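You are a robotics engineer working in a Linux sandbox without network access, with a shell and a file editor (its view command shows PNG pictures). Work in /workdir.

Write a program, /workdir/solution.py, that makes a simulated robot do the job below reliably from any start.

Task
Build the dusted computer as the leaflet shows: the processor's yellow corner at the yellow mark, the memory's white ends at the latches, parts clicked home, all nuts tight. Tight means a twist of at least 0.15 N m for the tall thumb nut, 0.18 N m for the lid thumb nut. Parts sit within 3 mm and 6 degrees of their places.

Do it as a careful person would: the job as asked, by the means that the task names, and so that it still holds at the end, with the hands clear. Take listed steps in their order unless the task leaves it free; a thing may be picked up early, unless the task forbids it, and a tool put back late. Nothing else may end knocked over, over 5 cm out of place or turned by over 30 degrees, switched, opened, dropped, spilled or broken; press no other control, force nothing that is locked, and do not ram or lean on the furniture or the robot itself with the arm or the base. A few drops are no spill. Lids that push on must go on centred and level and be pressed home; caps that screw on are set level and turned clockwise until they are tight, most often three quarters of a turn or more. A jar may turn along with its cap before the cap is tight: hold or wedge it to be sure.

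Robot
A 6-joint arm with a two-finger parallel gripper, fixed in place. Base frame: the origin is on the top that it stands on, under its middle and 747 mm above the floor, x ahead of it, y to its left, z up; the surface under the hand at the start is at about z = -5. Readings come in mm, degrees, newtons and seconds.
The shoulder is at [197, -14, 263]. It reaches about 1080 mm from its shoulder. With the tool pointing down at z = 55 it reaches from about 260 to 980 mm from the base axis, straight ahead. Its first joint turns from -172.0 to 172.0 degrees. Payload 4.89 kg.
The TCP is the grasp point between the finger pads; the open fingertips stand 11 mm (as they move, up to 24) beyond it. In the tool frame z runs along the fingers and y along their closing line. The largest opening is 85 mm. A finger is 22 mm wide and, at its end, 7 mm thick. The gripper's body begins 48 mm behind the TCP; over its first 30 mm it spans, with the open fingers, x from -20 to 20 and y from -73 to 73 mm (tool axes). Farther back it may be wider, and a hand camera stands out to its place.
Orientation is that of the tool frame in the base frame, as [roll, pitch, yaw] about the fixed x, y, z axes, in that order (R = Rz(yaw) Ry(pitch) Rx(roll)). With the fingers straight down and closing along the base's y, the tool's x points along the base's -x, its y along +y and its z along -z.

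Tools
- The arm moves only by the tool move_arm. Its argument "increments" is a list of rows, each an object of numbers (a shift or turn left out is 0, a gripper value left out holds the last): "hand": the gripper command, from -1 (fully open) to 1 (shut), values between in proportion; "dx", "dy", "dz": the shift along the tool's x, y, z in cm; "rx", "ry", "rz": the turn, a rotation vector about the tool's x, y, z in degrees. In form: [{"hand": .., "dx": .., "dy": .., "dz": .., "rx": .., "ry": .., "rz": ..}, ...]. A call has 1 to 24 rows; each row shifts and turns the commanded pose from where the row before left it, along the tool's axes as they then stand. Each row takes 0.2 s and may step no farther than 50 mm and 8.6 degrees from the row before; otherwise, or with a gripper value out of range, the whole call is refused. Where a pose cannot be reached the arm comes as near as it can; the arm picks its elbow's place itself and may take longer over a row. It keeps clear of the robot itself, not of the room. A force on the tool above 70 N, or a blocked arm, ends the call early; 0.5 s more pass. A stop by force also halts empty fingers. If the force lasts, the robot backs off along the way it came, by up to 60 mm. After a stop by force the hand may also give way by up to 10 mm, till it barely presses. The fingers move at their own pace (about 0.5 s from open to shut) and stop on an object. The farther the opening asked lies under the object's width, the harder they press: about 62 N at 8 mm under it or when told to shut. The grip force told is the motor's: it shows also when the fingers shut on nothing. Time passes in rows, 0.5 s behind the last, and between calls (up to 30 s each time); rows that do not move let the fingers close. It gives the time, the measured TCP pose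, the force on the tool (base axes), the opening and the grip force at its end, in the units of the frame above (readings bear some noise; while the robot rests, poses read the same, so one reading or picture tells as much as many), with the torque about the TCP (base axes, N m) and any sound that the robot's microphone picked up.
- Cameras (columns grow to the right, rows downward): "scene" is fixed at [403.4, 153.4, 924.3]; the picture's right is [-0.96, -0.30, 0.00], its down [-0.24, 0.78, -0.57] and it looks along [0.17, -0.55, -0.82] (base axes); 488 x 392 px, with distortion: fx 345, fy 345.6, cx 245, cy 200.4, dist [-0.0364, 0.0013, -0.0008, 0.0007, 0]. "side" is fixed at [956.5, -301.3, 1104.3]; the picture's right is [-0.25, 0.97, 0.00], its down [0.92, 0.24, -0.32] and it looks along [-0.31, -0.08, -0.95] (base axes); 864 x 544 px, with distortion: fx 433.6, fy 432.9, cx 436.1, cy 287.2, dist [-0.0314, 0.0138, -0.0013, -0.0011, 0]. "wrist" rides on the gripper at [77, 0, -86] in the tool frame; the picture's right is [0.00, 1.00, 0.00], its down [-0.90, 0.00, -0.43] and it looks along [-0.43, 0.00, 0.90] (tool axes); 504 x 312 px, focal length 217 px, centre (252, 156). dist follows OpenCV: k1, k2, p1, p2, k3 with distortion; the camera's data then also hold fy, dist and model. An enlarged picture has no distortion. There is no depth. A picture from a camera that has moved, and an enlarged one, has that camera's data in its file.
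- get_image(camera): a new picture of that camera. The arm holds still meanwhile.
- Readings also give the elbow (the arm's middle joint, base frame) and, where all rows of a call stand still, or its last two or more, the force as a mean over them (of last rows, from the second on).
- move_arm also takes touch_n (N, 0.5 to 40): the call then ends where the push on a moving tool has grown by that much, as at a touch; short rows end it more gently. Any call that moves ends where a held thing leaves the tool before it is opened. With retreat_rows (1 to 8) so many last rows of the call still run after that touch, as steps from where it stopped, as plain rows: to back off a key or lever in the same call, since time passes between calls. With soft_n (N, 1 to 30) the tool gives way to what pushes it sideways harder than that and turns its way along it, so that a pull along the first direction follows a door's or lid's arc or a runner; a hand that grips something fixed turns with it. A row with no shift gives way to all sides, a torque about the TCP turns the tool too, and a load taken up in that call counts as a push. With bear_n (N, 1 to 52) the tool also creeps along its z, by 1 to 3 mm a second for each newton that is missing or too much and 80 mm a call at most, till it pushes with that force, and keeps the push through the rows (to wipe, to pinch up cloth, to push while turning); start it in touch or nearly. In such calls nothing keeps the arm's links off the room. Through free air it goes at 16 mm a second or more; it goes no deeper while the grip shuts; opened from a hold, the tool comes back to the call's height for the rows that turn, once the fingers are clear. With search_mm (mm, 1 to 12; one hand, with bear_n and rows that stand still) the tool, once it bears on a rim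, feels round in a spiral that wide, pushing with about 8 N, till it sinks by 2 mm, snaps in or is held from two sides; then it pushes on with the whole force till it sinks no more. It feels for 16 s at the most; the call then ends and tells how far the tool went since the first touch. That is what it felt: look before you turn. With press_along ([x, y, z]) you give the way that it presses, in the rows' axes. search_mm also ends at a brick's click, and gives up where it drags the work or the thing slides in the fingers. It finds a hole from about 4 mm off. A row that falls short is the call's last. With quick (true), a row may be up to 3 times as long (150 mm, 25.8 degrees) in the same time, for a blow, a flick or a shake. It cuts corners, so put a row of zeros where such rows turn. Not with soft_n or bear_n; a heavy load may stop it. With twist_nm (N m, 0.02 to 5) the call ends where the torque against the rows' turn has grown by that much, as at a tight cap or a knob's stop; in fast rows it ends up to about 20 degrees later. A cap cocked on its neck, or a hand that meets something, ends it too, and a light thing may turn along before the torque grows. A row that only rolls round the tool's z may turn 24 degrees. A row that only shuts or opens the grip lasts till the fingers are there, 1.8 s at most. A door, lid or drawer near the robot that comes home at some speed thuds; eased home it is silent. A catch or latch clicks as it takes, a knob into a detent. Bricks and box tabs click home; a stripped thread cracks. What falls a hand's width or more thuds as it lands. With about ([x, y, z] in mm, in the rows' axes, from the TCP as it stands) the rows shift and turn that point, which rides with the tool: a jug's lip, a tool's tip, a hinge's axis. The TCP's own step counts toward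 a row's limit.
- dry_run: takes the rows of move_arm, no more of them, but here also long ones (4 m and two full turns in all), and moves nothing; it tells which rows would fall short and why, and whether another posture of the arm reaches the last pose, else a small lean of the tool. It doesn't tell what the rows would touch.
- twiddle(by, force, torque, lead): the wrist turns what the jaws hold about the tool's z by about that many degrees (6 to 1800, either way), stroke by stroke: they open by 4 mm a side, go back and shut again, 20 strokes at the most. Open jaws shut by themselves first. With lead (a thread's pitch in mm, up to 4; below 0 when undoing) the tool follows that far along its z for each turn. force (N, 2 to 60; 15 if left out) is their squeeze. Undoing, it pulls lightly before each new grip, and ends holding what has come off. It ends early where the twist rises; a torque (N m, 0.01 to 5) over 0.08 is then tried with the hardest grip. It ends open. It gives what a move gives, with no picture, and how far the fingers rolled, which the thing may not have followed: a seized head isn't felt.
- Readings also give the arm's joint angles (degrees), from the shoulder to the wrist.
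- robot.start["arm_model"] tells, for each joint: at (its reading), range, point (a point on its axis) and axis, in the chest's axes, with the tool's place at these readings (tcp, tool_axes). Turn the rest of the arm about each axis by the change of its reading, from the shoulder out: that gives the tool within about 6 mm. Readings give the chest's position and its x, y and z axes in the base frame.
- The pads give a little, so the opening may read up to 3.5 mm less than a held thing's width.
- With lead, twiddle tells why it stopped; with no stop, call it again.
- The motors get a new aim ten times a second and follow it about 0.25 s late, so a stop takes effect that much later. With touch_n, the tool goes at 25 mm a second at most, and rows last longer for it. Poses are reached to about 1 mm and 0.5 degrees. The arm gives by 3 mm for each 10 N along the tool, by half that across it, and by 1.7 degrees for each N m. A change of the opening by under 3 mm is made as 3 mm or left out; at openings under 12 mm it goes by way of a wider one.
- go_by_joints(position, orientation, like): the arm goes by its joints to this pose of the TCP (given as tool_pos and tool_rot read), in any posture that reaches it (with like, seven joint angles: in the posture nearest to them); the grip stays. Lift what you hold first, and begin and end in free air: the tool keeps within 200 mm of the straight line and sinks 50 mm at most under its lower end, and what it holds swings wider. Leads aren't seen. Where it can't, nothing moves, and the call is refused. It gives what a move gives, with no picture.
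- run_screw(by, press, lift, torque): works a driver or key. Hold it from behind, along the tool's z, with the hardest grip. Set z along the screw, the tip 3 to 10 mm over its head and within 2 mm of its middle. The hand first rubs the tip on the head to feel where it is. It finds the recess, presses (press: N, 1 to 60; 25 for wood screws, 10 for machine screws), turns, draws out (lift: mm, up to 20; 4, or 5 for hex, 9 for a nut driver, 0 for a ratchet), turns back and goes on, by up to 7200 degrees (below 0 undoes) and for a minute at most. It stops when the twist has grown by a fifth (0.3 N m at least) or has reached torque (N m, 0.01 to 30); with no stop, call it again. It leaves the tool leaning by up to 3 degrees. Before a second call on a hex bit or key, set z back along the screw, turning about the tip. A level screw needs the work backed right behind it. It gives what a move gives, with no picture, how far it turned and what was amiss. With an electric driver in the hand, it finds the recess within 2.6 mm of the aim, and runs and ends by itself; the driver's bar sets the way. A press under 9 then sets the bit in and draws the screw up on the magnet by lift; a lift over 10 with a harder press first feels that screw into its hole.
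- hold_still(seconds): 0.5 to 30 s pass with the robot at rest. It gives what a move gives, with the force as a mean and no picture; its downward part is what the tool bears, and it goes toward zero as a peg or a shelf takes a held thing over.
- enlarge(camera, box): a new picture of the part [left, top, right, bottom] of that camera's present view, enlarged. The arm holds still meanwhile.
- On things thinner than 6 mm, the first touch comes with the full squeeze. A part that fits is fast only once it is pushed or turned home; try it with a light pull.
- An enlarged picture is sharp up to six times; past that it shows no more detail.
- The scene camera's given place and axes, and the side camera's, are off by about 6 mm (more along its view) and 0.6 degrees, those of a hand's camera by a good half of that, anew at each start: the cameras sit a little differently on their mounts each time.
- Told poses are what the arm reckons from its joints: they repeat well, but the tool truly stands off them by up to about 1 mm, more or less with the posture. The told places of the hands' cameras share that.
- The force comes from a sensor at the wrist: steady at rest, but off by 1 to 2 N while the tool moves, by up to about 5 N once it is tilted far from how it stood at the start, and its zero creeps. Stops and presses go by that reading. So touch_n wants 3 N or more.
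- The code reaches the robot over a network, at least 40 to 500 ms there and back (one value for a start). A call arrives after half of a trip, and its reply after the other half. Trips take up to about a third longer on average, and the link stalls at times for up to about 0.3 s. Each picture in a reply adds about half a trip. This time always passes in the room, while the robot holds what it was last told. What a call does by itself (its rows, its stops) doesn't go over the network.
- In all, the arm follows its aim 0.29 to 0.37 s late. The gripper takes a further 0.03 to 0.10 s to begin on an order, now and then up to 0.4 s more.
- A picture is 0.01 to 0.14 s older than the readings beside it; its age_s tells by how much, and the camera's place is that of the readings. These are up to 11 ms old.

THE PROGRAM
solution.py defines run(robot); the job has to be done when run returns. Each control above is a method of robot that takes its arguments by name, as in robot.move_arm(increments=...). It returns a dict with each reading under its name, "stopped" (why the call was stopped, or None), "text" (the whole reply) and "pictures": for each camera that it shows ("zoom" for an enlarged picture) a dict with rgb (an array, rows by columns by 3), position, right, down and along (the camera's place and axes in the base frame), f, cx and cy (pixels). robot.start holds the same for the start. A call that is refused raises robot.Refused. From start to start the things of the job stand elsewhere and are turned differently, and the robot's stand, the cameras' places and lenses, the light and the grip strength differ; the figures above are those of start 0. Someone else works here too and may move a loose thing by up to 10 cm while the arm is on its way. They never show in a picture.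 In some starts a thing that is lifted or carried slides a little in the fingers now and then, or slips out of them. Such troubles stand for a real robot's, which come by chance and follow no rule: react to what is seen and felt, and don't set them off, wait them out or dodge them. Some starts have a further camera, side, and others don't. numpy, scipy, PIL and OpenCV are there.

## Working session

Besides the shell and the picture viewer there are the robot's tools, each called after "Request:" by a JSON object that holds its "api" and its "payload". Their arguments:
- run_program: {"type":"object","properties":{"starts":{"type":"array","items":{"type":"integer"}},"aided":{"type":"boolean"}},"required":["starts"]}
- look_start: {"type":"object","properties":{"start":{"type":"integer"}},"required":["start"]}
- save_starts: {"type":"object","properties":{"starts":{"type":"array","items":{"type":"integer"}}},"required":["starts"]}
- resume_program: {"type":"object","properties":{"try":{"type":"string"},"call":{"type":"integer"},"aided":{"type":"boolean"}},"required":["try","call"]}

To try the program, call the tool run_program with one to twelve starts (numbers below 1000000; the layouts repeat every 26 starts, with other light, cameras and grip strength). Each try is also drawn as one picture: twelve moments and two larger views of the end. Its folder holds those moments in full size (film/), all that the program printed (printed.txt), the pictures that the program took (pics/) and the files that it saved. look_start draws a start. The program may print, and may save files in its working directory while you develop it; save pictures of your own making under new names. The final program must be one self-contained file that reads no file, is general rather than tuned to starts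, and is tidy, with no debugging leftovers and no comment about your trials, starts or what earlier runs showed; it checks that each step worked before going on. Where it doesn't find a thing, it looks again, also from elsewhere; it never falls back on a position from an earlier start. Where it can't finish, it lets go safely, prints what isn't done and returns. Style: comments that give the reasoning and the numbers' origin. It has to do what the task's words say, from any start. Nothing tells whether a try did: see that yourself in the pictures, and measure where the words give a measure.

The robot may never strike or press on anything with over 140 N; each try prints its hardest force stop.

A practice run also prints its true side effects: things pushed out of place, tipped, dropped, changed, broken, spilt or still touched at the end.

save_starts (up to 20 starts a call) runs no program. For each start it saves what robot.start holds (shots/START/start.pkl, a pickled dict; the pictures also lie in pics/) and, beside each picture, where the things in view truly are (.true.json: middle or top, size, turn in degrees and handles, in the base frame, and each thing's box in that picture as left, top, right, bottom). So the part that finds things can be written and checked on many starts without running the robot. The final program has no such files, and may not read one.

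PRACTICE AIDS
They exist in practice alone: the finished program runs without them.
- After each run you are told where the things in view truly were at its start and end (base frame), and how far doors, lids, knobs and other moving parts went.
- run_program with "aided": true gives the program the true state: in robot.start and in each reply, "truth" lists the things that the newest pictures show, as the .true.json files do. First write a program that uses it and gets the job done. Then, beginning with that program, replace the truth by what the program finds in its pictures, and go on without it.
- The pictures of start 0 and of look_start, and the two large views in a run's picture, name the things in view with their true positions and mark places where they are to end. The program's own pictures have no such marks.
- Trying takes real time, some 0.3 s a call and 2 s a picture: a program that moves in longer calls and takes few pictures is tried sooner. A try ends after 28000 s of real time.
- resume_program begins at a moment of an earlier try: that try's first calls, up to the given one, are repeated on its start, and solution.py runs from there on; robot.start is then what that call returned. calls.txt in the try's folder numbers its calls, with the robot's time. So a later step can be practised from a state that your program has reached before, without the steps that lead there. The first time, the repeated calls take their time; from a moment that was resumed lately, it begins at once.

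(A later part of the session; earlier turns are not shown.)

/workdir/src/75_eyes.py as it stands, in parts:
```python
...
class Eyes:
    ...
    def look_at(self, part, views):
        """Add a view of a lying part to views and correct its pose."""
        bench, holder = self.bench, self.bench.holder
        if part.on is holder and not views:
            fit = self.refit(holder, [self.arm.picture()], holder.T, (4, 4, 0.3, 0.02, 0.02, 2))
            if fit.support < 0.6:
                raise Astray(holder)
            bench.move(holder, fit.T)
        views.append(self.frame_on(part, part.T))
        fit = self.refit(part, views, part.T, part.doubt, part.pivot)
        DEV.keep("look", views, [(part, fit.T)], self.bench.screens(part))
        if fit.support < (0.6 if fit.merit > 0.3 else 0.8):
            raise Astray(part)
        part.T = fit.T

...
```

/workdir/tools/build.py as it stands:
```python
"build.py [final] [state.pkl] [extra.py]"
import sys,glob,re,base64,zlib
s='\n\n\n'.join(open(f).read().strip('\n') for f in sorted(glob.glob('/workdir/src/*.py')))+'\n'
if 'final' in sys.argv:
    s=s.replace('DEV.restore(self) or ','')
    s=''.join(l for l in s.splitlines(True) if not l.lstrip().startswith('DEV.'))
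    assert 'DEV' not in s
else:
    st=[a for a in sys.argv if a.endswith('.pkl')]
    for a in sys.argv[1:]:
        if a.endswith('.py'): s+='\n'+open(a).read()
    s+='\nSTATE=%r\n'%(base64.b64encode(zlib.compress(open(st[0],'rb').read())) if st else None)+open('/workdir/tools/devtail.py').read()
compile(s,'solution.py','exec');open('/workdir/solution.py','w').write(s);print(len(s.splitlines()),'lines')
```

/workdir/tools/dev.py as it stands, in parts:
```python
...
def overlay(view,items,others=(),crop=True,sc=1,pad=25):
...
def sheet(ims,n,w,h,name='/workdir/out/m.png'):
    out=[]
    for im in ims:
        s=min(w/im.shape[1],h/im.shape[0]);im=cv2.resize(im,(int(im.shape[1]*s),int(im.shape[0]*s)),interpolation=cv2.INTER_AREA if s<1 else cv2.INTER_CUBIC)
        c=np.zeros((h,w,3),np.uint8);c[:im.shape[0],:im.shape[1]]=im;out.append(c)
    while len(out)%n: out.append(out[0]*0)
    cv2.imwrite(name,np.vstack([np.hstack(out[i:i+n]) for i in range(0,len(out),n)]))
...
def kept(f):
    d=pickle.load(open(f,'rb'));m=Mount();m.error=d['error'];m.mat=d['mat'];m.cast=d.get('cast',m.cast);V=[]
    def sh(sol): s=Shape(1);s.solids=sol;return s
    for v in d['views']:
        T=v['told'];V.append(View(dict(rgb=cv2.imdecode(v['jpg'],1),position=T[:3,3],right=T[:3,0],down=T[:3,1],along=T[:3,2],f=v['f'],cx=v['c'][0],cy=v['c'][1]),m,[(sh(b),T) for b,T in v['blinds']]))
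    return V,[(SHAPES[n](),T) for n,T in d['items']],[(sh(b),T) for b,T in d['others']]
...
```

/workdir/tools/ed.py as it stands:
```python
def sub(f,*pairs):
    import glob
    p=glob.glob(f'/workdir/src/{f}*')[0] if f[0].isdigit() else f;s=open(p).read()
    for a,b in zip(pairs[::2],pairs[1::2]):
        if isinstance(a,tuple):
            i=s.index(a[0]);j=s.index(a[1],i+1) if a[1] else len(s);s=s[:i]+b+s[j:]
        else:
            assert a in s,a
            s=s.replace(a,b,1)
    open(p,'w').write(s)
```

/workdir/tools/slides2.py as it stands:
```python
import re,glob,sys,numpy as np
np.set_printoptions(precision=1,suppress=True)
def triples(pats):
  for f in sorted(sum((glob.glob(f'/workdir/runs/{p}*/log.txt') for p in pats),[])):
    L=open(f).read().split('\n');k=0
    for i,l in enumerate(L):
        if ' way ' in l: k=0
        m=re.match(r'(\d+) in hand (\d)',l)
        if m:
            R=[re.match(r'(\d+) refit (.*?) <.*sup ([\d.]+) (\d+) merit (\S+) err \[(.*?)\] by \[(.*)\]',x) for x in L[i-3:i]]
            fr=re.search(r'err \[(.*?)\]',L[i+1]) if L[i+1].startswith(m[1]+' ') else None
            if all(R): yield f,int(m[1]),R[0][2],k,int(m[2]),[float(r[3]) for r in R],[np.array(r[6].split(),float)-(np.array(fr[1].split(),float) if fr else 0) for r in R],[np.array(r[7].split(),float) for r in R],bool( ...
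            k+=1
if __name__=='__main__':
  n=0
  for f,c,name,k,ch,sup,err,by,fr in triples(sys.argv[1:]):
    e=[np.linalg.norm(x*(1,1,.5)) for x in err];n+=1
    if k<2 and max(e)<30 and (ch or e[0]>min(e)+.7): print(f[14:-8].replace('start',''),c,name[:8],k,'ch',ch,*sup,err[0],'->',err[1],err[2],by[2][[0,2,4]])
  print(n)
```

```bash
cd /workdir && cat > /tmp/e1.py <<'E'
exec(open('/workdir/tools/ed.py').read())
sub('75','        if fit.support < (0.6 if fit.merit > 0.3 else 0.8):','        if fit.support + fit.merit / 2 < 0.77:')
E
python3 /tmp/e1.py; python3 tools/build.py; sed -i 's/L\[i-3:i\]/L[i-4:i]/; s/err\[1\],err\[2\],by\[2\]/err[1],err[2],err[3],by[3]/' tools/slides2.py
```

```text
2480 lines
```

Request:
{"api": "run_program", "payload": {"starts": [130,131,132,138,144,145], "aided": true}}

```text
start 130: the program ran to its end; ended at 2199 s after 1881 calls; force stops 0; side effects: none; picture: runs/037_start130/film.png
truly, at the start (base frame, mm): computer frame middle [602.0, -449.0, 47.0], turned 127.0 degrees; processor middle [290.0, -174.0, 22.0], turned 133.0 degrees; heat sink middle [782.0, -345.0, 10.0], turned -52.0 degrees; window lid middle [843.0, -692.0, 9.0], turned 127.0 degrees; tall thumb nut middle [547.0, -182.0, 6.0], turned -175.0 degrees; tall thumb nut middle [598.0, -137.0, 6.0], turned 117.0 degrees; cooling fan middle [913.0, -514.0, 2.0], turned -162.0 degrees; memory stick middle [451.0, -289.0, 15.0], turned 133.0 degrees; memory stick middle [424.0, -259.0, 15.0], turned 133.0 degrees; network card middle [359.0, -190.0, 23.0], turned 43.0 degrees; power module middle [522.0, -114.0, 1.0], turned 109.0 degrees; solid state drive middle [394.0, -227.0, 33.0], turned 133.0 degrees; lid thumb nut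 middle [500.0, -36.0, 3.0], turned 118.0 degrees; lid thumb nut middle [450.0, -83.0, 3.0], turned -10.0 degrees; leaflet middle [374.0, -582.0, 128.0], turned 138.0 degrees; parts holder middle [380.0, -213.0, 8.0], turned 133.0 degrees
truly, at the end (base frame, mm): computer frame middle [602.0, -447.0, 47.0], turned 128.0 degrees; processor middle [612.0, -490.0, 18.0], turned 128.0 degrees; heat sink middle [611.0, -490.0, 36.0], turned -53.0 degrees; window lid middle [602.0, -448.0, 99.0], turned 128.0 degrees; tall thumb nut middle [577.0, -517.0, 42.0], turned 33.0 degrees; tall thumb nut middle [647.0, -463.0, 42.0], turned 137.0 degrees; cooling fan middle [611.0, -490.0, 52.0], turned 127.0 degrees; memory stick middle [581.0, -440.0, 30.0], turned 128.0 degrees; memory stick middle [565.0, -419.0, 30.0], turned 127.0 degrees; network card middle [694.0, -452.0, 38.0], turned 127.0 degrees; power module middle [648.0, -384.0, 31.0], turned -52.0 degrees; solid state drive middle [544.0, -373.0, 42.0], turned 128.0 degrees; lid thumb nut middle [457.0, -407.0, 97.0], turned -21.0 degrees; lid thumb nut middle [746.0, -487.0, 96.0], turned 3.0 degrees; leaflet middle [374.0, -582.0, 128.0], turned 138.0 degrees
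Trouble with the power module: it slipped out of the fingers.
Trouble with the lid: the lid was not where it should be.
Trouble with the lid nut: it slipped out of the fingers.
Trouble with the lid nut: the lid nut was not where it should be.
Trouble with the lid nut: it caught on something as it was lifted.
Trouble with the lid nut: it caught on something as it was lifted.
Trouble with the lid nut: it caught on something as it was lifted.
Trouble with the lid nut: it caught on something as it was lifted.
Trouble with the lid nut: it caught on something as it was lifted.
Trouble with the lid nut: it caught on something as it was lifted.
solution.py:2315: UserWarning: Gimbal lock detected. Setting third angle to zero since it is not possible to uniquely determine all angles.
  DEV.log("way", _, self.grip.T, self.seat.T)
Trouble with the lid nut: it caught on something as it was lifted.
Trouble with the lid nut: it caught on something as it was lifted.
Stopped, because the lid nut could not be built in. Not done: lid nut.

start 131: the program ran to its end; ended at 2215 s after 1427 calls; force stops 0; side effects: none; picture: runs/037_start131/film.png
truly, at the start (base frame, mm): computer frame middle [760.0, -185.0, 42.0], turned 177.0 degrees; processor middle [391.0, -305.0, 18.0], turned -175.0 degrees; heat sink middle [1056.0, 7.0, 6.0], turned 89.0 degrees; window lid middle [1083.0, -194.0, 4.0], turned 111.0 degrees; tall thumb nut middle [564.0, -37.0, 1.0], turned 131.0 degrees; tall thumb nut middle [570.0, -128.0, 1.0], turned 151.0 degrees; cooling fan middle [877.0, -11.0, -3.0], turned -80.0 degrees; memory stick middle [581.0, -248.0, 10.0], turned -175.0 degrees; memory stick middle [541.0, -252.0, 10.0], turned -175.0 degrees; network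 card middle [446.0, -260.0, 18.0], turned 95.0 degrees; power module middle [427.0, -64.0, -4.0], turned -100.0 degrees; solid state drive middle [497.0, -256.0, 28.0], turned -175.0 degrees; lid thumb nut middle [508.0, -14.0, -2.0], turned -172.0 degrees; lid thumb nut middle [433.0, -141.0, -2.0], turned 132.0 degrees
truly, at the end (base frame, mm): computer frame middle [760.0, -185.0, 42.0], turned 177.0 degrees; processor middle [799.0, -205.0, 14.0], turned 177.0 degrees; heat sink middle [799.0, -206.0, 31.0], turned -3.0 degrees; window lid middle [759.0, -185.0, 94.0], turned 177.0 degrees; tall thumb nut middle [801.0, -161.0, 38.0], turned 25.0 degrees; tall thumb nut middle [797.0, -249.0, 37.0], turned -168.0 degrees; cooling fan middle [799.0, -206.0, 47.0], turned -93.0 degrees; memory stick middle [741.0, -196.0, 25.0], turned 177.0 degrees; memory stick middle [715.0, -195.0, 25.0], turned 177.0 degrees; network card middle [823.0, -118.0, 33.0], turned 177.0 degrees; power module middle [742.0, -109.0, 26.0], turned -3.0 degrees; solid state drive middle [666.0, -181.0, 38.0], turned 177.0 degrees; lid thumb nut middle [636.0, -269.0, 92.0], turned 115.0 degrees; lid thumb nut middle [884.0, -101.0, 92.0], turned 58.0 degrees
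Trouble with the heat sink: the heat sink was not where it should be.
Trouble with the heat sink: the heat sink was not where it should be.
Trouble with the heat sink: the heat sink was not where it should be.
Trouble with the tall nut: there is no free way for the arm.
Trouble with the tall nut: there is no free way for the arm.
The computer is built.

start 132: the program ran to its end; ended at 1447 s after 984 calls; force stops 0; side effects: none; picture: runs/037_start132/film.png
truly, at the start (base frame, mm): computer frame middle [719.0, -219.0, 48.0], turned 177.0 degrees; processor middle [315.0, -260.0, 23.0], turned 174.0 degrees; heat sink middle [1070.0, -8.0, 11.0], turned 85.0 degrees; window lid middle [1079.0, -196.0, 10.0], turned 94.0 degrees; tall thumb nut middle [615.0, 8.0, 7.0], turned 85.0 degrees; tall thumb nut middle [484.0, 12.0, 7.0], turned -94.0 degrees; cooling fan middle [927.0, -150.0, 3.0], turned -178.0 degrees; memory stick middle [512.0, -239.0, 16.0], turned 174.0 degrees; memory stick middle [472.0, -235.0, 16.0], turned 174.0 degrees; network card middle [377.0, -226.0, 24.0], turned 84.0 degrees; power module middle [540.0, -80.0, 2.0], turned 74.0 degrees; solid state drive middle [428.0, -231.0, 34.0], turned 174.0 degrees; lid thumb nut middle [458.0, -106.0, 4.0], turned -158.0 degrees; lid thumb nut middle [385.0, -30.0, 4.0], turned -102.0 degrees
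truly, at the end (base frame, mm): computer frame middle [718.0, -218.0, 48.0], turned 177.0 degrees; processor middle [757.0, -238.0, 19.0], turned 177.0 degrees; heat sink middle [757.0, -239.0, 37.0], turned -3.0 degrees; window lid middle [718.0, -218.0, 100.0], turned -3.0 degrees; tall thumb nut middle [759.0, -195.0, 43.0], turned 158.0 degrees; tall thumb nut middle [754.0, -282.0, 43.0], turned 1.0 degrees; cooling fan middle [757.0, -239.0, 53.0], turned 177.0 degrees; memory stick middle [699.0, -229.0, 31.0], turned 177.0 degrees; memory stick middle [673.0, -228.0, 31.0], turned 177.0 degrees; network card middle [782.0, -152.0, 39.0], turned 176.0 degrees; power module middle [700.0, -142.0, 32.0], turned 177.0 degrees; solid state drive middle [624.0, -213.0, 43.0], turned 177.0 degrees; lid thumb nut middle [843.0, -135.0, 98.0], turned -167.0 degrees; lid thumb nut middle [593.0, -301.0, 98.0], turned -161.0 degrees; leaflet middle [811.0, -497.0, 129.0], turned 176.0 degrees
The computer is built.

start 138: the program ran to its end; ended at 1217 s after 1084 calls; force stops 0; side effects: none; picture: runs/037_start138/film.png
truly, at the start (base frame, mm): computer frame middle [261.0, 362.0, 42.0], turned 101.0 degrees; processor middle [187.0, 795.0, 18.0], turned 85.0 degrees; heat sink middle [458.0, 277.0, 6.0], turned 95.0 degrees; window lid middle [392.0, 40.0, 4.0], turned -111.0 degrees; tall thumb nut middle [443.0, 477.0, 1.0], turned -10.0 degrees; tall thumb nut middle [408.0, 587.0, 1.0], turned 27.0 degrees; cooling fan middle [474.0, 402.0, -3.0], turned 127.0 degrees; memory stick middle [212.0, 599.0, 10.0], turned 85.0 degrees; memory stick middle [215.0, 639.0, 10.0], turned 85.0 degrees; network card middle [222.0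, 734.0, 18.0], turned -5.0 degrees; power module middle [121.0, 790.0, -4.0], turned 140.0 degrees; solid state drive middle [219.0, 683.0, 28.0], turned 85.0 degrees; lid thumb nut middle [370.0, 732.0, -2.0], turned -177.0 degrees; lid thumb nut middle [370.0, 790.0, -2.0], turned -55.0 degrees; leaflet middle [-17.0, 450.0, 123.0], turned 95.0 degrees; parts holder middle [220.0, 703.0, 3.0], turned 85.0 degrees
truly, at the end (base frame, mm): computer frame middle [259.0, 360.0, 42.0], turned 100.0 degrees; processor middle [248.0, 317.0, 14.0], turned 100.0 degrees; heat sink middle [247.0, 317.0, 31.0], turned 100.0 degrees; window lid middle [259.0, 360.0, 94.0], turned -80.0 degrees; tall thumb nut middle [291.0, 326.0, 38.0], turned -36.0 degrees; tall thumb nut middle [205.0, 310.0, 37.0], turned -25.0 degrees; cooling fan middle [247.0, 317.0, 47.0], turned 100.0 degrees; memory stick middle [244.0, 376.0, 25.0], turned 100.0 degrees; memory stick middle [239.0, 401.0, 25.0], turned 100.0 degrees; network card middle [338.0, 314.0, 33.0], turned 100.0 degrees; power module middle [328.0, 395.0, 26.0], turned -80.0 degrees; solid state drive middle [242.0, 453.0, 38.0], turned 100.0 degrees; lid thumb nut middle [369.0, 258.0, 92.0], turned 59.0 degrees; lid thumb nut middle [149.0, 462.0, 92.0], turned -110.0 degrees; leaflet middle [-17.0, 450.0, 123.0], turned 95.0 degrees
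Trouble with the lid nut: the lid nut was not where it should be.
The computer is built.

start 144: the program ran to its end; ended at 1396 s after 1234 calls; force stops 0; side effects: none; picture: runs/037_start144/film.png
truly, at the start (base frame, mm): computer frame middle [747.0, -304.0, 48.0], turned 170.0 degrees; processor middle [349.0, -267.0, 23.0], turned 176.0 degrees; heat sink middle [1067.0, -77.0, 11.0], turned -142.0 degrees; window lid middle [1064.0, -299.0, 10.0], turned -172.0 degrees; tall thumb nut middle [657.0, -123.0, 6.0], turned -75.0 degrees; tall thumb nut middle [521.0, -112.0, 6.0], turned -72.0 degrees; cooling fan middle [882.0, -72.0, 3.0], turned -42.0 degrees; memory stick middle [545.0, -239.0, 16.0], turned 176.0 degrees; memory stick middle [506.0, -237.0, 16.0], turned 176.0 degrees; network card middle [410.0, -231.0, 24.0], turned 86.0 degrees; power module middle [494.0, -379.0, 1.0], turned -125.0 degrees; solid state drive middle [462.0, -234.0, 34.0], turned 176.0 degrees; lid thumb nut middle [442.0, -100.0, 3.0], turned -47.0 degrees; lid thumb nut middle [380.0, -81.0, 3.0], turned -99.0 degrees; parts holder middle [442.0, -233.0, 8.0], turned 176.0 degrees
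truly, at the end (base frame, mm): computer frame middle [747.0, -304.0, 48.0], turned 170.0 degrees; processor middle [783.0, -329.0, 19.0], turned 170.0 degrees; heat sink middle [783.0, -329.0, 37.0], turned 170.0 degrees; window lid middle [747.0, -304.0, 100.0], turned 171.0 degrees; tall thumb nut middle [790.0, -285.0, 43.0], turned -50.0 degrees; tall thumb nut middle [776.0, -372.0, 43.0], turned -10.0 degrees; cooling fan middle [783.0, -329.0, 52.0], turned -100.0 degrees; memory stick middle [727.0, -313.0, 31.0], turned 171.0 degrees; memory stick middle [701.0, -309.0, 31.0], turned 171.0 degrees; network card middle [817.0, -245.0, 39.0], turned 171.0 degrees; power module middle [737.0, -226.0, 32.0], turned 171.0 degrees; solid state drive middle [654.0, -288.0, 43.0], turned 170.0 degrees; lid thumb nut middle [880.0, -235.0, 97.0], turned -161.0 degrees; lid thumb nut middle [613.0, -373.0, 97.0], turned -166.0 degrees; leaflet middle [774.0, -561.0, 128.0], turned 177.0 degrees
Trouble with the heat sink: there is less room beside it than there seemed to be.
The computer is built.

start 145: the program ran to its end; ended at 1656 s after 1547 calls; force stops 0; side effects: none; picture: runs/037_start145/film.png
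truly, at the start (base frame, mm): computer frame middle [739.0, -208.0, 49.0], turned 90.0 degrees; processor middle [403.0, -377.0, 24.0], turned 179.0 degrees; heat sink middle [1089.0, -99.0, 12.0], turned 7.0 degrees; window lid middle [1054.0, -279.0, 11.0], turned 177.0 degrees; tall thumb nut middle [564.0, -115.0, 7.0], turned 108.0 degrees; tall thumb nut middle [511.0, -87.0, 7.0], turned 85.0 degrees; cooling fan middle [927.0, -86.0, 4.0], turned -44.0 degrees; memory stick middle [597.0, -341.0, 17.0], turned 179.0 degrees; memory stick middle [557.0, -340.0, 17.0], turned 179.0 degrees; network card middle [462.0, -339.0, 25.0], turned 89.0 degrees; power module middle [307.0, -354.0, 2.0], turned -44.0 degrees; solid state drive middle [513.0, -339.0, 35.0], turned 179.0 degrees; lid thumb nut middle [464.0, -150.0, 4.0], turned 152.0 degrees; lid thumb nut middle [414.0, -60.0, 4.0], turned 102.0 degrees
truly, at the end (base frame, mm): computer frame middle [739.0, -208.0, 49.0], turned 90.0 degrees; processor middle [721.0, -248.0, 20.0], turned 89.0 degrees; heat sink middle [722.0, -249.0, 37.0], turned 89.0 degrees; window lid middle [740.0, -208.0, 101.0], turned 89.0 degrees; tall thumb nut middle [677.0, -248.0, 43.0], turned -65.0 degrees; tall thumb nut middle [765.0, -248.0, 44.0], turned 174.0 degrees; cooling fan middle [721.0, -249.0, 53.0], turned -91.0 degrees; memory stick middle [728.0, -190.0, 32.0], turned 89.0 degrees; memory stick middle [728.0, -164.0, 32.0], turned 89.0 degrees; network card middle [809.0, -269.0, 40.0], turned 89.0 degrees; power module middle [815.0, -187.0, 33.0], turned 89.0 degrees; solid state drive middle [740.0, -114.0, 44.0], turned -91.0 degrees; lid thumb nut middle [828.0, -329.0, 98.0], turned 43.0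 degrees; lid thumb nut middle [650.0, -87.0, 98.0], turned 45.0 degrees; leaflet middle [769.0, -567.0, 129.0], turned 173.0 degrees; parts holder middle [493.0, -339.0, 9.0], turned 179.0 degrees
Trouble with the lid: it does not go into its place.
Trouble with the lid: it does not go into its place.
Trouble with the lid: the lid was not where it should be.
The computer is built.
```

```bash
cd /workdir && for s in 130 131 145; do python3 tools/tl.py 037_start$s; done
```

```text
037_start130 
processor@192: w
heat sink@232: w
tall nut@281: w w w w
fan@540: w
memory stick@606: w w
network card@705: w
power module@758: w slip#604 L(.91 e1) w w
drive@885: w
lid@927: w astray#803 L(.74 e1)
lid nut@1039: w w slip#890 L(.74 e62) w astray#968 L(.83 e4) w it caught on something as it was lifted#1017 w it caught on something as it was lifted#1069 w it caught on something as it was lifted#1119 w L(.85 e4) w it caught on something as it was lifted#1219 w it caught on something as it was lifted#1275 w it caught on something as it was lifted#1304 w L(.85 e1) w it caught on something as it was lifted#1362 w it caught on something as it was lifted#1393 1881 end real 2104.28
037_start131 
processor@257: w
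heat sink@304: w astray#92 L(.58 e3) w astray#118 L(.55 e5) w astray#139 L(.81 e1) w L(.88 e1) w
tall nut@545: w there is no free way for the arm#243+ w w w
fan@903: w
memory stick@952: w w
network card@1046: w
power module@1097: w w w
drive@1197: w
lid@1241: w
lid nut@1281: w w 1427 end real 1957.71
037_start145 
processor@322: w
heat sink@373: w w
tall nut@437: w w w w
fan@687: w
memory stick@728: w w
network card@817: w
power module@870: w w
drive@946: w
lid@985: w nogo#866+ astray#1042 L(.66 e0) w
lid nut@1404: w w 1547 end real 1722.14
```

```bash
cd /workdir && sed -n '780,804p;878,1020p' runs/037_start130/log.txt | grep -v "move_ [0-9]* t[0-9]" | grep -v " check " | cut -c1-185
```

```text
973 height 1 10.46
974   . move_ 2 touch_n=8 t1142 <0.8 -0.4 108.6|0.0 -0.0 0.1> F [-0.20 0.20 -3.00] w 16.10 62.80
979 refit lid <600.7 -448.5 103.5|0.1 -0.0 126.9> sup 0.84 341 merit 0.59 err [-0.24 -1.48 -0.51] by [0.08 0.10 -0.00 0.01 0.02 -0.07]
979 refit lid <600.8 -448.8 103.5|0.1 -0.0 126.8> sup 0.86 336 merit 0.60 err [-0.17 -1.78 -0.49] by [0.10 -0.19 -0.03 0.00 0.01 -0.01]
979 refit lid <600.1 -447.8 103.5|0.1 -0.0 126.8> sup 0.87 339 merit 0.61 err [-0.83 -0.74 -0.49] by [0.85 0.07 -0.56 0.01 0.02 -0.05]
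979 refit lid <600.1 -447.7 103.5|0.1 -0.0 126.8> sup 0.88 339 merit 0.61 err [-0.83 -0.73 -0.49] by [0.85 0.08 -0.56 0.01 0.02 -0.05]
979 in hand 0
979 refit frame <600.8 -449.2 -5.2|0.0 0.0 126.8> sup 0.61 474 merit 0.41 err [-0.14 -0.22 -0.20] by [0.15 -0.20 -0.01 -0.00 -0.00 -0.03]
988   . move_ 22 touch_n=3.50 t1160 <-2.0 -0.2 90.1|-0.1 0.1 -0.0> F [-0.00 0.30 -2.80] w 16.10 63.00 stopped in row 21: the force on the tool changed by as much as was asked; the comma
988 height 2 0.13
990   . move_ 7 touch_n=5 t1164 <8.1 -0.1 172.3|-179.9 35.3 0.1> F [-0.30 0.60 -0.00] w 32.40 0.10
996 refit lid <601.5 -450.1 84.6|0.0 -0.1 126.8> sup 0.76 541 merit 0.76 err [-0.50 -0.08 -0.44] by [-1.06 0.03 -0.24 0.02 -0.08 -0.02]
996 refit lid <602.3 -451.2 84.7|0.1 -0.3 126.8> sup 0.85 542 merit 0.84 err [0.40 -1.26 -0.33] by [-2.49 0.02 -0.13 0.05 -0.29 -0.01]
996 TROUBLE lid the lid was not where it should be
996 ===== lid real 1137
1102 refit lid nut <456.4 -406.7 90.1|0.3 0.7 -53.2> sup 0.99 170 merit 0.99 err [-0.57 0.16 0.63] by [-0.61 0.00 1.29 0.29 0.71 -0.00]
1102 ===== lid nut real 1261
1102 way 4.51 <0.0 -0.0 28.5|180.0 0.0 -120.0> <-120.0 -90.0 94.0|0.0 0.0 150.0>
1106 refit lid nut <449.7 -83.6 -4.9|-0.0 0.0 0.1> sup 0.99 170 merit 0.99 err [-0.26 -0.56 -0.42] by [-0.24 0.18 0.20 -0.01 0.00 0.00]
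1108   . move_ 5 touch_n=6 t1298 <383.2 -99.1 50.8|-180.0 0.2 113.2> F [0.60 -0.40 2.00] w 40.00 0.00
1111 refit lid nut <449.8 -83.5 -5.3|-0.0 0.0 0.0> sup 0.98 339 merit 0.98 err [-0.19 -0.49 -0.81] by [0.07 0.07 -0.39 -0.00 0.00 -0.08]
1112   . move_ 6 touch_n=5 t1302 <383.3 -99.0 28.7|-179.9 0.2 113.2> F [0.50 -0.80 1.30] w 40.00 0.00
1115   . move_ 5 touch_n=8 t1305 <383.5 -98.5 24.9|0.2 0.3 -126.8> F [-0.00 -0.40 0.40] w 26.00 62.70
1116 TROUBLE lid nut it slipped out of the fingers
1116 ===== lid nut real 1274
1155 ===== stock real 1292
1155 locate lid nut <504.2 -82.6 -9.2|0.1 -0.0 0.4> sup 0.86 1196 merit 0.74 err [54.25 0.35 -29.68]
1155 way 4.08 <-0.0 -0.0 28.5|-180.0 0.0 120.0> <-120.0 -90.0 94.0|0.0 0.0 0.0>
1160 refit lid nut <503.7 -82.6 -9.2|0.3 0.1 90.1> sup 0.91 170 merit 0.91 err [53.76 0.41 -29.69] by [0.06 0.48 -0.00 0.34 0.26 0.01]
1162   . move_ 5 touch_n=6 t1353 <351.9 -142.0 46.2|-179.8 0.1 83.3> F [0.90 -0.70 1.30] w 40.50 0.00
1165 refit lid nut <504.0 -82.7 -9.1|0.2 0.1 90.1> sup 0.85 339 merit 0.85 err [54.03 0.34 -29.59] by [-0.07 -0.26 0.09 -0.17 -0.06 -0.01]
1166   . move_ 6 touch_n=5 t1356 <351.6 -142.2 25.0|-179.8 0.1 83.3> F [0.50 -1.00 0.80] w 40.50 0.10
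1169   . move_ 5 touch_n=8 t1359 <351.6 -142.2 20.9|0.0 0.3 -36.7> F [0.10 -0.90 1.10] w 27.60 62.10
1177 refit lid nut <745.0 -491.2 127.6|-0.1 0.1 126.9> sup 0.85 129 merit 0.85 err [-0.99 -1.20 -3.88] by [0.04 0.08 0.01 -0.00 0.00 0.00]
1177 refit lid nut <745.1 -491.0 127.3|-0.1 0.1 126.9> sup 0.84 129 merit 0.84 err [-0.92 -1.00 -4.18] by [-0.02 0.19 -0.31 0.00 0.00 0.00]
1177 refit lid nut <745.1 -490.9 127.2|-0.3 -0.1 126.9> sup 0.84 129 merit 0.84 err [-0.89 -0.90 -4.30] by [-0.25 0.10 0.43 -0.00 -0.22 0.00]
1177 refit lid nut <745.1 -490.9 127.2|-0.3 -0.1 126.9> sup 0.85 129 merit 0.85 err [-0.88 -0.89 -4.32] by [-0.27 0.10 0.46 -0.00 -0.26 0.00]
1177 in hand 0
1177 stud frame <600.7 -449.1 -5.1|0.0 0.0 126.8> sup 0.89 146 merit 0.00 err [-0.30 -0.08 -0.13] by [-0.02 0.29 0.05]
1178   . move_ 5 touch_n=4 t1367 <-120.2 -90.4 108.4|0.2 -0.1 0.1> F [0.80 -1.10 1.50] w 27.60 62.60
1183 refit lid nut <744.8 -490.9 103.1|0.3 -0.3 126.9> sup 0.88 129 merit 0.87 err [-1.18 -0.86 -4.38] by [-0.01 0.00 0.01 -0.00 0.01 0.00]
1183 refit lid nut <744.8 -490.7 102.9|0.3 -0.3 126.9> sup 0.89 129 merit 0.89 err [-1.12 -0.69 -4.64] by [0.05 0.18 -0.27 0.00 0.00 -0.00]
1183 refit lid nut <744.8 -490.7 102.8|0.3 -0.3 126.9> sup 0.88 129 merit 0.88 err [-1.12 -0.67 -4.67] by [-0.20 0.02 0.30 -0.00 0.01 0.00]
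1183 refit lid nut <744.8 -490.7 102.8|0.3 -0.3 126.9> sup 0.88 129 merit 0.88 err [-1.12 -0.67 -4.67] by [-0.20 0.02 0.30 -0.00 0.01 0.00]
1183 in hand 0
1183 stud frame <600.7 -449.1 -5.1|0.0 0.0 126.8> sup 0.00 0 merit 0.00 err [-0.30 -0.08 -0.13] by [0.00 0.00 0.00]
1188   . move_ 17 touch_n=3.50 t1378 <-120.1 -90.3 93.2|-0.0 -0.0 0.2> F [0.30 -0.70 1.30] w 27.60 62.60 stopped in row 16: the force on the tool changed by as much as was asked; the co
1188 height 0 -0.76
1190   . move_ 2 twist_nm=0.30 t1381 <-120.2 -90.1 122.2|-180.0 0.3 160.0> F [0.50 -0.70 1.20] w 40.50 0.10
1193   . move_ 15 bear_n=3 twist_nm=0.30 t1386 <-120.1 -90.4 122.2|-179.9 -0.1 -140.5> F [-2.20 -2.30 3.20] w 26.00 62.40
1193 twist 0.04 300.40
1195   . move_ 14 twist_nm=0.30 t1391 <-120.5 -89.9 121.1|-179.7 0.0 159.9> F [0.80 -0.70 1.30] w 39.60 0.00
1198   . move_ 15 bear_n=3 twist_nm=0.30 t1397 <-119.5 -90.1 122.5|-179.9 0.3 -140.1> F [0.50 -0.30 3.70] w 27.60 62.30
1198 twist 0.01 299.60
1200   . move_ 14 twist_nm=0.30 t1402 <-119.3 -90.2 120.8|179.7 -0.3 160.5> F [-0.10 -1.00 1.00] w 40.50 0.10
1205   . move_ 15 bear_n=3 twist_nm=0.30 t1410 <-120.1 -90.6 122.3|-179.9 -0.0 -140.3> F [3.40 -2.70 4.20] w 27.60 62.50
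1205 twist 0.04 300.10
1207   . move_ 14 twist_nm=0.30 t1416 <-120.1 -90.1 121.4|-179.7 0.1 160.7> F [0.40 -1.00 1.10] w 40.50 0.10
1210   . move_ 15 bear_n=3 twist_nm=0.30 t1421 <-120.2 -90.5 122.0|179.9 0.1 -43.7> F [-0.40 -0.50 1.70] w 26.00 62.80 stopped in row 12: the torque grew by the amount asked; the comman
1210 twist -0.46 203.30
1211 twist 0.66
1213   . move_ 7 touch_n=5 t1426 <-119.5 -90.8 171.3|179.9 0.1 -52.7> F [0.90 -0.90 0.20] w 40.00 0.00
1217 refit lid nut <745.3 -489.5 88.7|0.1 0.1 126.8> sup 0.63 169 merit 0.63 err [-0.65 0.51 0.17] by [0.94 -1.54 -0.18 0.09 0.14 0.00]
1217 refit lid nut <745.0 -490.7 85.0|-0.3 -0.1 126.8> sup 0.89 169 merit 0.89 err [-1.01 -0.78 -3.49] by [0.15 -0.53 -3.83 -0.34 -0.10 0.00]
1217 TROUBLE lid nut the lid nut was not where it should be
1217 ===== lid nut real 1400
1254 ===== stock real 1417
1254 locate lid nut <745.0 -490.9 84.5|-0.4 0.7 126.6> sup 0.83 980 merit 0.83 err [-1.06 -0.89 -3.96]
1258   . move_ 3 touch_n=6 t1478 <-120.3 -89.9 123.4|-180.0 -0.2 159.8> F [0.60 -1.40 1.70] w 40.00 0.10
1261   . move_ 15 bear_n=3 twist_nm=0.30 t1481 <-119.9 -90.7 122.6|-179.6 0.2 158.8> F [1.80 -2.30 1.00] w 27.60 62.30 stopped in row 2: the torque grew by the amount asked; the command
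1261 twist -0.35 0.90
1262 twist -0.07
1263 twist 0.35
1264 twist 0.56
1266   . move_ 7 touch_n=5 t1489 <-119.9 -90.7 172.0|-179.8 -0.1 129.5> F [0.80 -1.00 0.60] w 39.60 0.10
1272 refit lid nut <744.7 -492.0 88.7|0.1 0.0 -23.2> sup 0.66 169 merit 0.66 err [-1.30 -2.01 0.20] by [0.34 -0.75 -0.15 0.07 0.01 0.00]
1272 refit lid nut <744.7 -490.9 85.2|-0.9 0.6 -23.2> sup 0.93 170 merit 0.93 err [-1.15 -0.80 -3.26] by [-0.07 0.31 -3.60 -0.87 0.60 0.00]
1272 way 0.04 <0.0 0.0 28.5|180.0 0.0 -60.0> <-120.0 -90.0 94.0|0.0 0.0 -150.0>
1276 refit lid nut <745.0 -490.5 84.6|-0.1 -0.7 -22.4> sup 0.91 148 merit 0.91 err [-1.07 -0.45 -3.94] by [-0.16 0.40 0.02 -0.08 0.13 -0.00]
1278   . move_ 5 touch_n=6 t1498 <-119.7 -90.4 139.9|179.9 0.4 150.3> F [0.40 -1.20 1.20] w 40.00 0.00
1281 refit lid nut <745.2 -490.8 84.6|-0.2 -0.3 -22.4> sup 0.79 300 merit 0.79 err [-0.85 -0.73 -3.95] by [0.32 -0.17 -0.01 -0.15 0.37 -0.00]
1284   . move_ 6 touch_n=5 t1504 <-119.8 -90.5 118.1|179.9 0.1 150.7> F [0.40 -0.80 1.60] w 40.00 0.10
1287   . move_ 5 touch_n=8 t1506 <-120.0 -90.7 89.6|-0.1 -0.4 -149.4> F [0.70 -1.20 1.30] w 28.10 63.00 stopped in row 3: the force on the tool changed by as much as was asked; the comm
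1288   . move_ 1 touch_n=6 t1507 <-119.9 -90.7 89.6|-0.1 -0.3 -149.4> F [4.10 -1.50 1.40] w 28.10 62.80
1290 TROUBLE lid nut it caught on something as it was lifted
1290 ===== lid nut real 1473
1291   . move_ 5 touch_n=12 t1513 <-119.4 -90.7 159.1|179.8 -0.4 151.0> F [0.40 -0.90 0.40] w 40.50 0.10
```

```bash
cd /workdir && cat src/35_search.py; grep -n "def lid_nut_shape" -A 14 src/50_things.py; grep -n "def tall_nut_shape" -A 14 src/50_things.py; cat tools/loc2.py; cat > /tmp/h1.py <<'E'
exec(open('/workdir/tools/st.py').read())
ims=[]
for f,k in [('v1111_look',-1),('v1160_look',-1),('v1165_look',-1),('v1177_seat',-1),('v1217_built',-1),('v1102_built',-1)]:
    V,I,O=kept(f'/workdir/runs/037_start130/{f}.pkl')
    ims.append(overlay(V[k],I[:1],(),True,1,60))
sheet(ims,3,450,350)
E
python3 /tmp/h1.py
```

```text
# ------------------------------------------------------------------ search
# A part that has fallen may lie any way up on anything. It is found as the pose
# that best covers the colours and edges which the known things leave unexplained.

CELL = 3  # pixels
SHADING = np.float32([0.2, 0.25, 0.5])  # how much a plain surface's hues vary with the light on it
ANYHOW = (4, 4, 4, 8, 8, 8)  # how far a pose from the search may be off


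class Clues:
    """What a view tells of where a shape of some colours may be, on a coarse grid of its pixels."""

    def __init__(self, view, colours, others, table):
        self.view, self.eye, self.colours = view, view.camera[:3, 3], colours
        self.size = tuple(view.size[::-1] // CELL)
        self.pixels = CELL * (lattice(*map(range, self.size))[:, ::-1] + 0.5)
        ground = view.on_plane(self.pixels, table.height)
        shares = np.float32([np.zeros(len(ground))] + [
            share for shape, T in [*view.blinds, *others]
            for share in shape.crossings(apply(inv(T), ground), apply(inv(T), self.eye), 0)])
        self.heights = table.height + shares.max(0) * (self.eye[2] - table.height)  # nothing lower can show
        solids, hues = shares.argmax(0), sample(view.hues, self.pixels)[:, :3]
        known = np.maximum(view.likeness("mat", ground), table.inland(ground) < -35)
        for solid in np.unique(solids[solids > 0]):
            # A solid has the colour that most of its pixels have; its rim may be a cell off.
            near = cv2.dilate(np.uint8(solids == solid).reshape(self.size), np.ones((3, 3))).ravel() > 0
            beyond = (hues[near] - np.median(hues[solids == solid], axis=0)) / SHADING
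            known[near] = np.maximum(known[near], np.exp(-(beyond ** 2).sum(1)))
        like = np.array([view.likeness(colour, ground) for colour in colours])
        self.evidence = np.float32((like + like.max(0)) / 2 * (1.3 - known) - 0.3)
        self.edges = self.strange_edges(others)

    def strange_edges(self, others):
        """The edges that belong to no known thing, as complex numbers with twice their angle."""
        slopes = cv2.Sobel(self.view.tones, -1, 0, 1) - 1j * cv2.Sobel(self.view.tones, -1, 1, 0)
        edges = (slopes ** 2).sum(2) / 16
        edges /= abs(edges) + (1.5 * FAINT_EDGE) ** 2
        edges = cv2.resize(np.dstack([edges.real, edges.imag]), self.size[::-1], interpolation=cv2.INTER_AREA)
        weight = np.ones(self.size, np.float32)
        for shape, T in others:
            _, pixels, normals = self.view.outline(shape, T, others)
            half = normals[:, ::-1] * (1, -1) * shape.spacing * self.view.scale(T[:3, 3]) / 2
            cv2.polylines(weight, list(np.int32(np.stack([pixels - half, pixels + half], 1) // CELL)), False, 0.3, 2)
        return edges * weight[..., None]

    def places(self, count, heights):
        """Points between two heights that the colours suggest."""
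        weights = np.maximum(cv2.GaussianBlur(self.evidence.max(0).reshape(self.size), (0, 0), 3).ravel(), 0.03) ** 2
        picked = RANDOM.choice(len(weights), count, p=weights / weights.sum())
        return self.view.on_plane(self.pixels[picked], RANDOM.uniform(*heights, (count, 1)))

    def cells(self, points):
        """The cell of each point, and whether the point can show there."""
        pixels = self.view.project(points)
        inside = self.view.inside(pixels, CELL)
        cells = (pixels // CELL @ (1, self.size[1]) * inside).astype(int)
        return cells, inside & (points[..., 2] > self.heights[cells] - 2)

    def cover(self, points, normals, colours):
        """The evidence that each row of surface points covers."""
        cells, shows = self.cells(points)
        facing = np.maximum(normals @ unit(self.eye - points[:, 0])[..., None], 0)[..., 0]
        return (self.evidence[colours, cells] * facing * shows).mean(1)

    def trace(self, points, tangents, blur):
        """How well each row of edge points runs along the picture's edges, blurred by so many mm."""
        blur = max(0.8, blur * self.view.focal / self.eye[2] / CELL)
        edges = blur * (cv2.GaussianBlur(self.edges, (0, 0), blur) @ np.complex64([1, 1j])).ravel()
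        cells, shows = self.cells(points)
        sight, along = (points - self.eye) @ self.view.camera[:3, :3], tangents @ self.view.camera[:3, :3]
        along = (along - sight * (along / sight)[..., 2:]) @ (1, -1j, 0)
        return (np.clip((edges[cells] * along ** 2).real, 0, 0.4) * shows).mean(1)


def climb(clues, shape, turns, heights, freedom, edge_weight):
    """Likely poses of a shape, best first. They begin with some turns and climb by ever smaller random steps.

    freedom tells which of the three shifts and three turns may change.
    """
    skin, normals = shape.skin(90)
    colours = np.argmin([norm(skin[:, None] + 4 * normals[:, None] - shape.spots[colour]).min(1)
                         for colour in clues[0].colours], axis=0)
    middle, some = skin.mean(0), RANDOM.permutation(len(shape.points))[:70]
    size, brood = norm(skin - middle).mean(), 30
    places = np.vstack([clue.places(len(turns) // len(clues), heights) for clue in clues])
    for step in np.geomspace(0.6, 0.02, 30):  # radians, and shares of the shape's size
        spread, scores = turns.transpose(0, 2, 1), 0
        faces = places[:, None] + (skin - middle) @ spread, normals @ spread, colours
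        edges = places[:, None] + (shape.points[some] - middle) @ spread, shape.tangents[some] @ spread
        for clue in clues:
            scores = scores + clue.cover(*faces) + (edge_weight and edge_weight * clue.trace(*edges, step * size / 4))
        best = brood * np.arange(len(scores) // brood) + scores.reshape(-1, brood).argmax(1)
        poses, brood = [pose(turns[k], places[k]) @ shift(*-middle) for k in sorted(best, key=lambda k: -scores[k])], 8
        steps = RANDOM.normal(0, step, (len(best), brood, 6)) * np.linspace(0, 1, brood)[:, None]
        steps = (steps * freedom * (RANDOM.random(steps.shape) < 0.6)).reshape(-1, 6)
        places = np.repeat(places[best], brood, 0) + size * steps[:, :3]
        turns = Rotation.from_rotvec(steps[:, 3:]).as_matrix() @ np.repeat(turns[best], brood, 0)
    return poses


def distinct(shape, poses, most):
    """The first poses of a list whose silhouettes differ, as told by the moments of the edge points."""
    chosen = {}
    for k, T in enumerate(poses):
        points = apply(T, shape.points)
        moments = np.r_[points.mean(0), 3 * np.cov(points.T).ravel() / shape.extent]
        if len(chosen) < most and all(norm(moments - other) > 3 * len(chosen) for other in chosen.values()):
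            chosen[k] = moments
    return [poses[k] for k in chosen]


def locate(views, thing, hunches, others, table, top):
    """The best fit of a thing that may lie anyhow, up to a height; hunches are poses that are worth a try."""
    shape, centre, size = thing.shape, shift(*thing.corners().mean(0)), np.ptp(thing.corners(), axis=0)
    flips = [centre @ turn(X, over) @ turn(Z, angle) @ inv(centre) for over in (0, 180)
             for angle in range(0, thing.period, 90 if abs(size[0] - size[1]) < 2 else 180)]

    def judged(fit):
        # What floats or sinks into something is less likely, and what is mostly hidden fits by chance more easily.
        points = apply(fit.T, shape.points)
        gap = min(points[:, 2].min() - table.height, *(s.distance(apply(inv(T), points)).min() for s, T in others))
        fit.merit = (fit.support * min(1, fit.count / len(points) / len(views) / 0.45) ** 0.5
                     * (1 + 2 * colour_score(views, shape, fit.T, others)) / 3 * (1 - min(abs(gap), 4) ** 2 / 120))
        return fit

    def best_from(guesses):
        return best_of(judged(fit_edges(views, shape, guess, ANYHOW, 3, others, centre)) for guess in guesses)

    colours = [colour for colour in shape.spots if not colour.startswith("not")]
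    clues, best = [Clues(view, colours, others, table) for view in views], best_from(hunches)
    count = 600 * len(views)
    for tilted, edge_weight in ((0, 1), (1, 0), (1, 1), (1, 3), (1, 0.3)):
        if best.merit > 0.72:
            break
        turns = Rotation.random(count, RANDOM).as_matrix() if tilted else np.array([
            (turn(Z, RANDOM.uniform(0, 360)) @ thing.rests[k // 30 % len(thing.rests)])[:3, :3] for k in range(count)])
        poses = climb(clues, shape, turns, (table.height, top), (1, 1, 1, tilted, tilted, 1), edge_weight)
        fit = best_from(distinct(shape, poses, 8))
        fit = best_from(fit.T @ flip for flip in flips)
        DEV.log("round", tilted, edge_weight, fit.T, fit.support, fit.merit)
        if fit.merit > best.merit:
            best = best_of([fit, judged(fit_closely(views, shape, fit.T, ANYHOW, others, centre))])
    return best
153:def lid_nut_shape():
154-    s = Shape(1)
155-    s.rod(0, 0, 14, 4.2, 15)
156-    s.solid(0, 0, 16, 16, 0, 4.2, True)
157-    s.ring(0, 0, 8, 0)
158-    s.ring(0, 0, 3.2, 0)
159-    s.ring(0, 0, 3.2, 15)
160-    s.spot("blue", *(apply(turn(Z, angle), (10, 0, 13.5)) for angle in range(0, 360, 45)))
161-    s.beside("not blue", *lattice((-16, 16), (-16, 16), (6,)), (22, 0, 6), (-22, 0, 6), (0, 22, 6), (0, -22, 6))
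162-    return s
163-
164-
165-def memory_shape():
166-    s = Shape(4)
167-    s.box(0, 0, 7.1, 133, 7.5, 34)
141:def tall_nut_shape():
142-    s = Shape(1)
143-    s.rod(0, 0, 12.45, 26, 36.9)
144-    s.rod(0, 0, 7, 0, 26)
145-    s.ring(0, 0, 2.2, 0)
146-    s.ring(0, 0, 2.2, 36.9)
147-    s.spot("gold", *lattice((3,), (-4.5, 0, 4.5), (2, 10, 20)), *lattice((3,), (-10, 0, 10), (28, 35)))
148-    s.beside("not gold", *lattice((0,), (-11, 11), (2, 9, 16)), *lattice((0,), (-5, 5), (-6, 45)),
149-           *lattice((0,), (-17, 17), (31,)))
150-    return s
151-
152-
153-def lid_nut_shape():
154-    s = Shape(1)
155-    s.rod(0, 0, 14, 4.2, 15)
"loc2.py run:call:part : rerun locate on the first stock views after a call"
exec(open('/workdir/tools/st.py').read())
DEV.log=lambda *a:None
for c in sys.argv[1:]:
    r,n,k=c.split(':');r=r.replace('_','_start');f=[f for f in sorted(glob.glob(f'runs/{r}/v*stock.pkl')) if int(f.split('/v')[1][:4])>int(n)][0];V=kept(f)[0]
    b=bench_at(r,int(f.split('/v')[1][:4])-1);p=b.parts[int(k)];t=time.time()
    fit=Eyes(b).search(p,V,p.middle,120);print(c,p.name,fmt(fit.T),'%.2f %.2f %.0fs'%(fit.support,fit.merit,time.time()-t),'colour %.2f'%colour_score(V,p.shape,fit.T,b.screens(p)),fit.count/len(V)/len(p.shape.points))
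```

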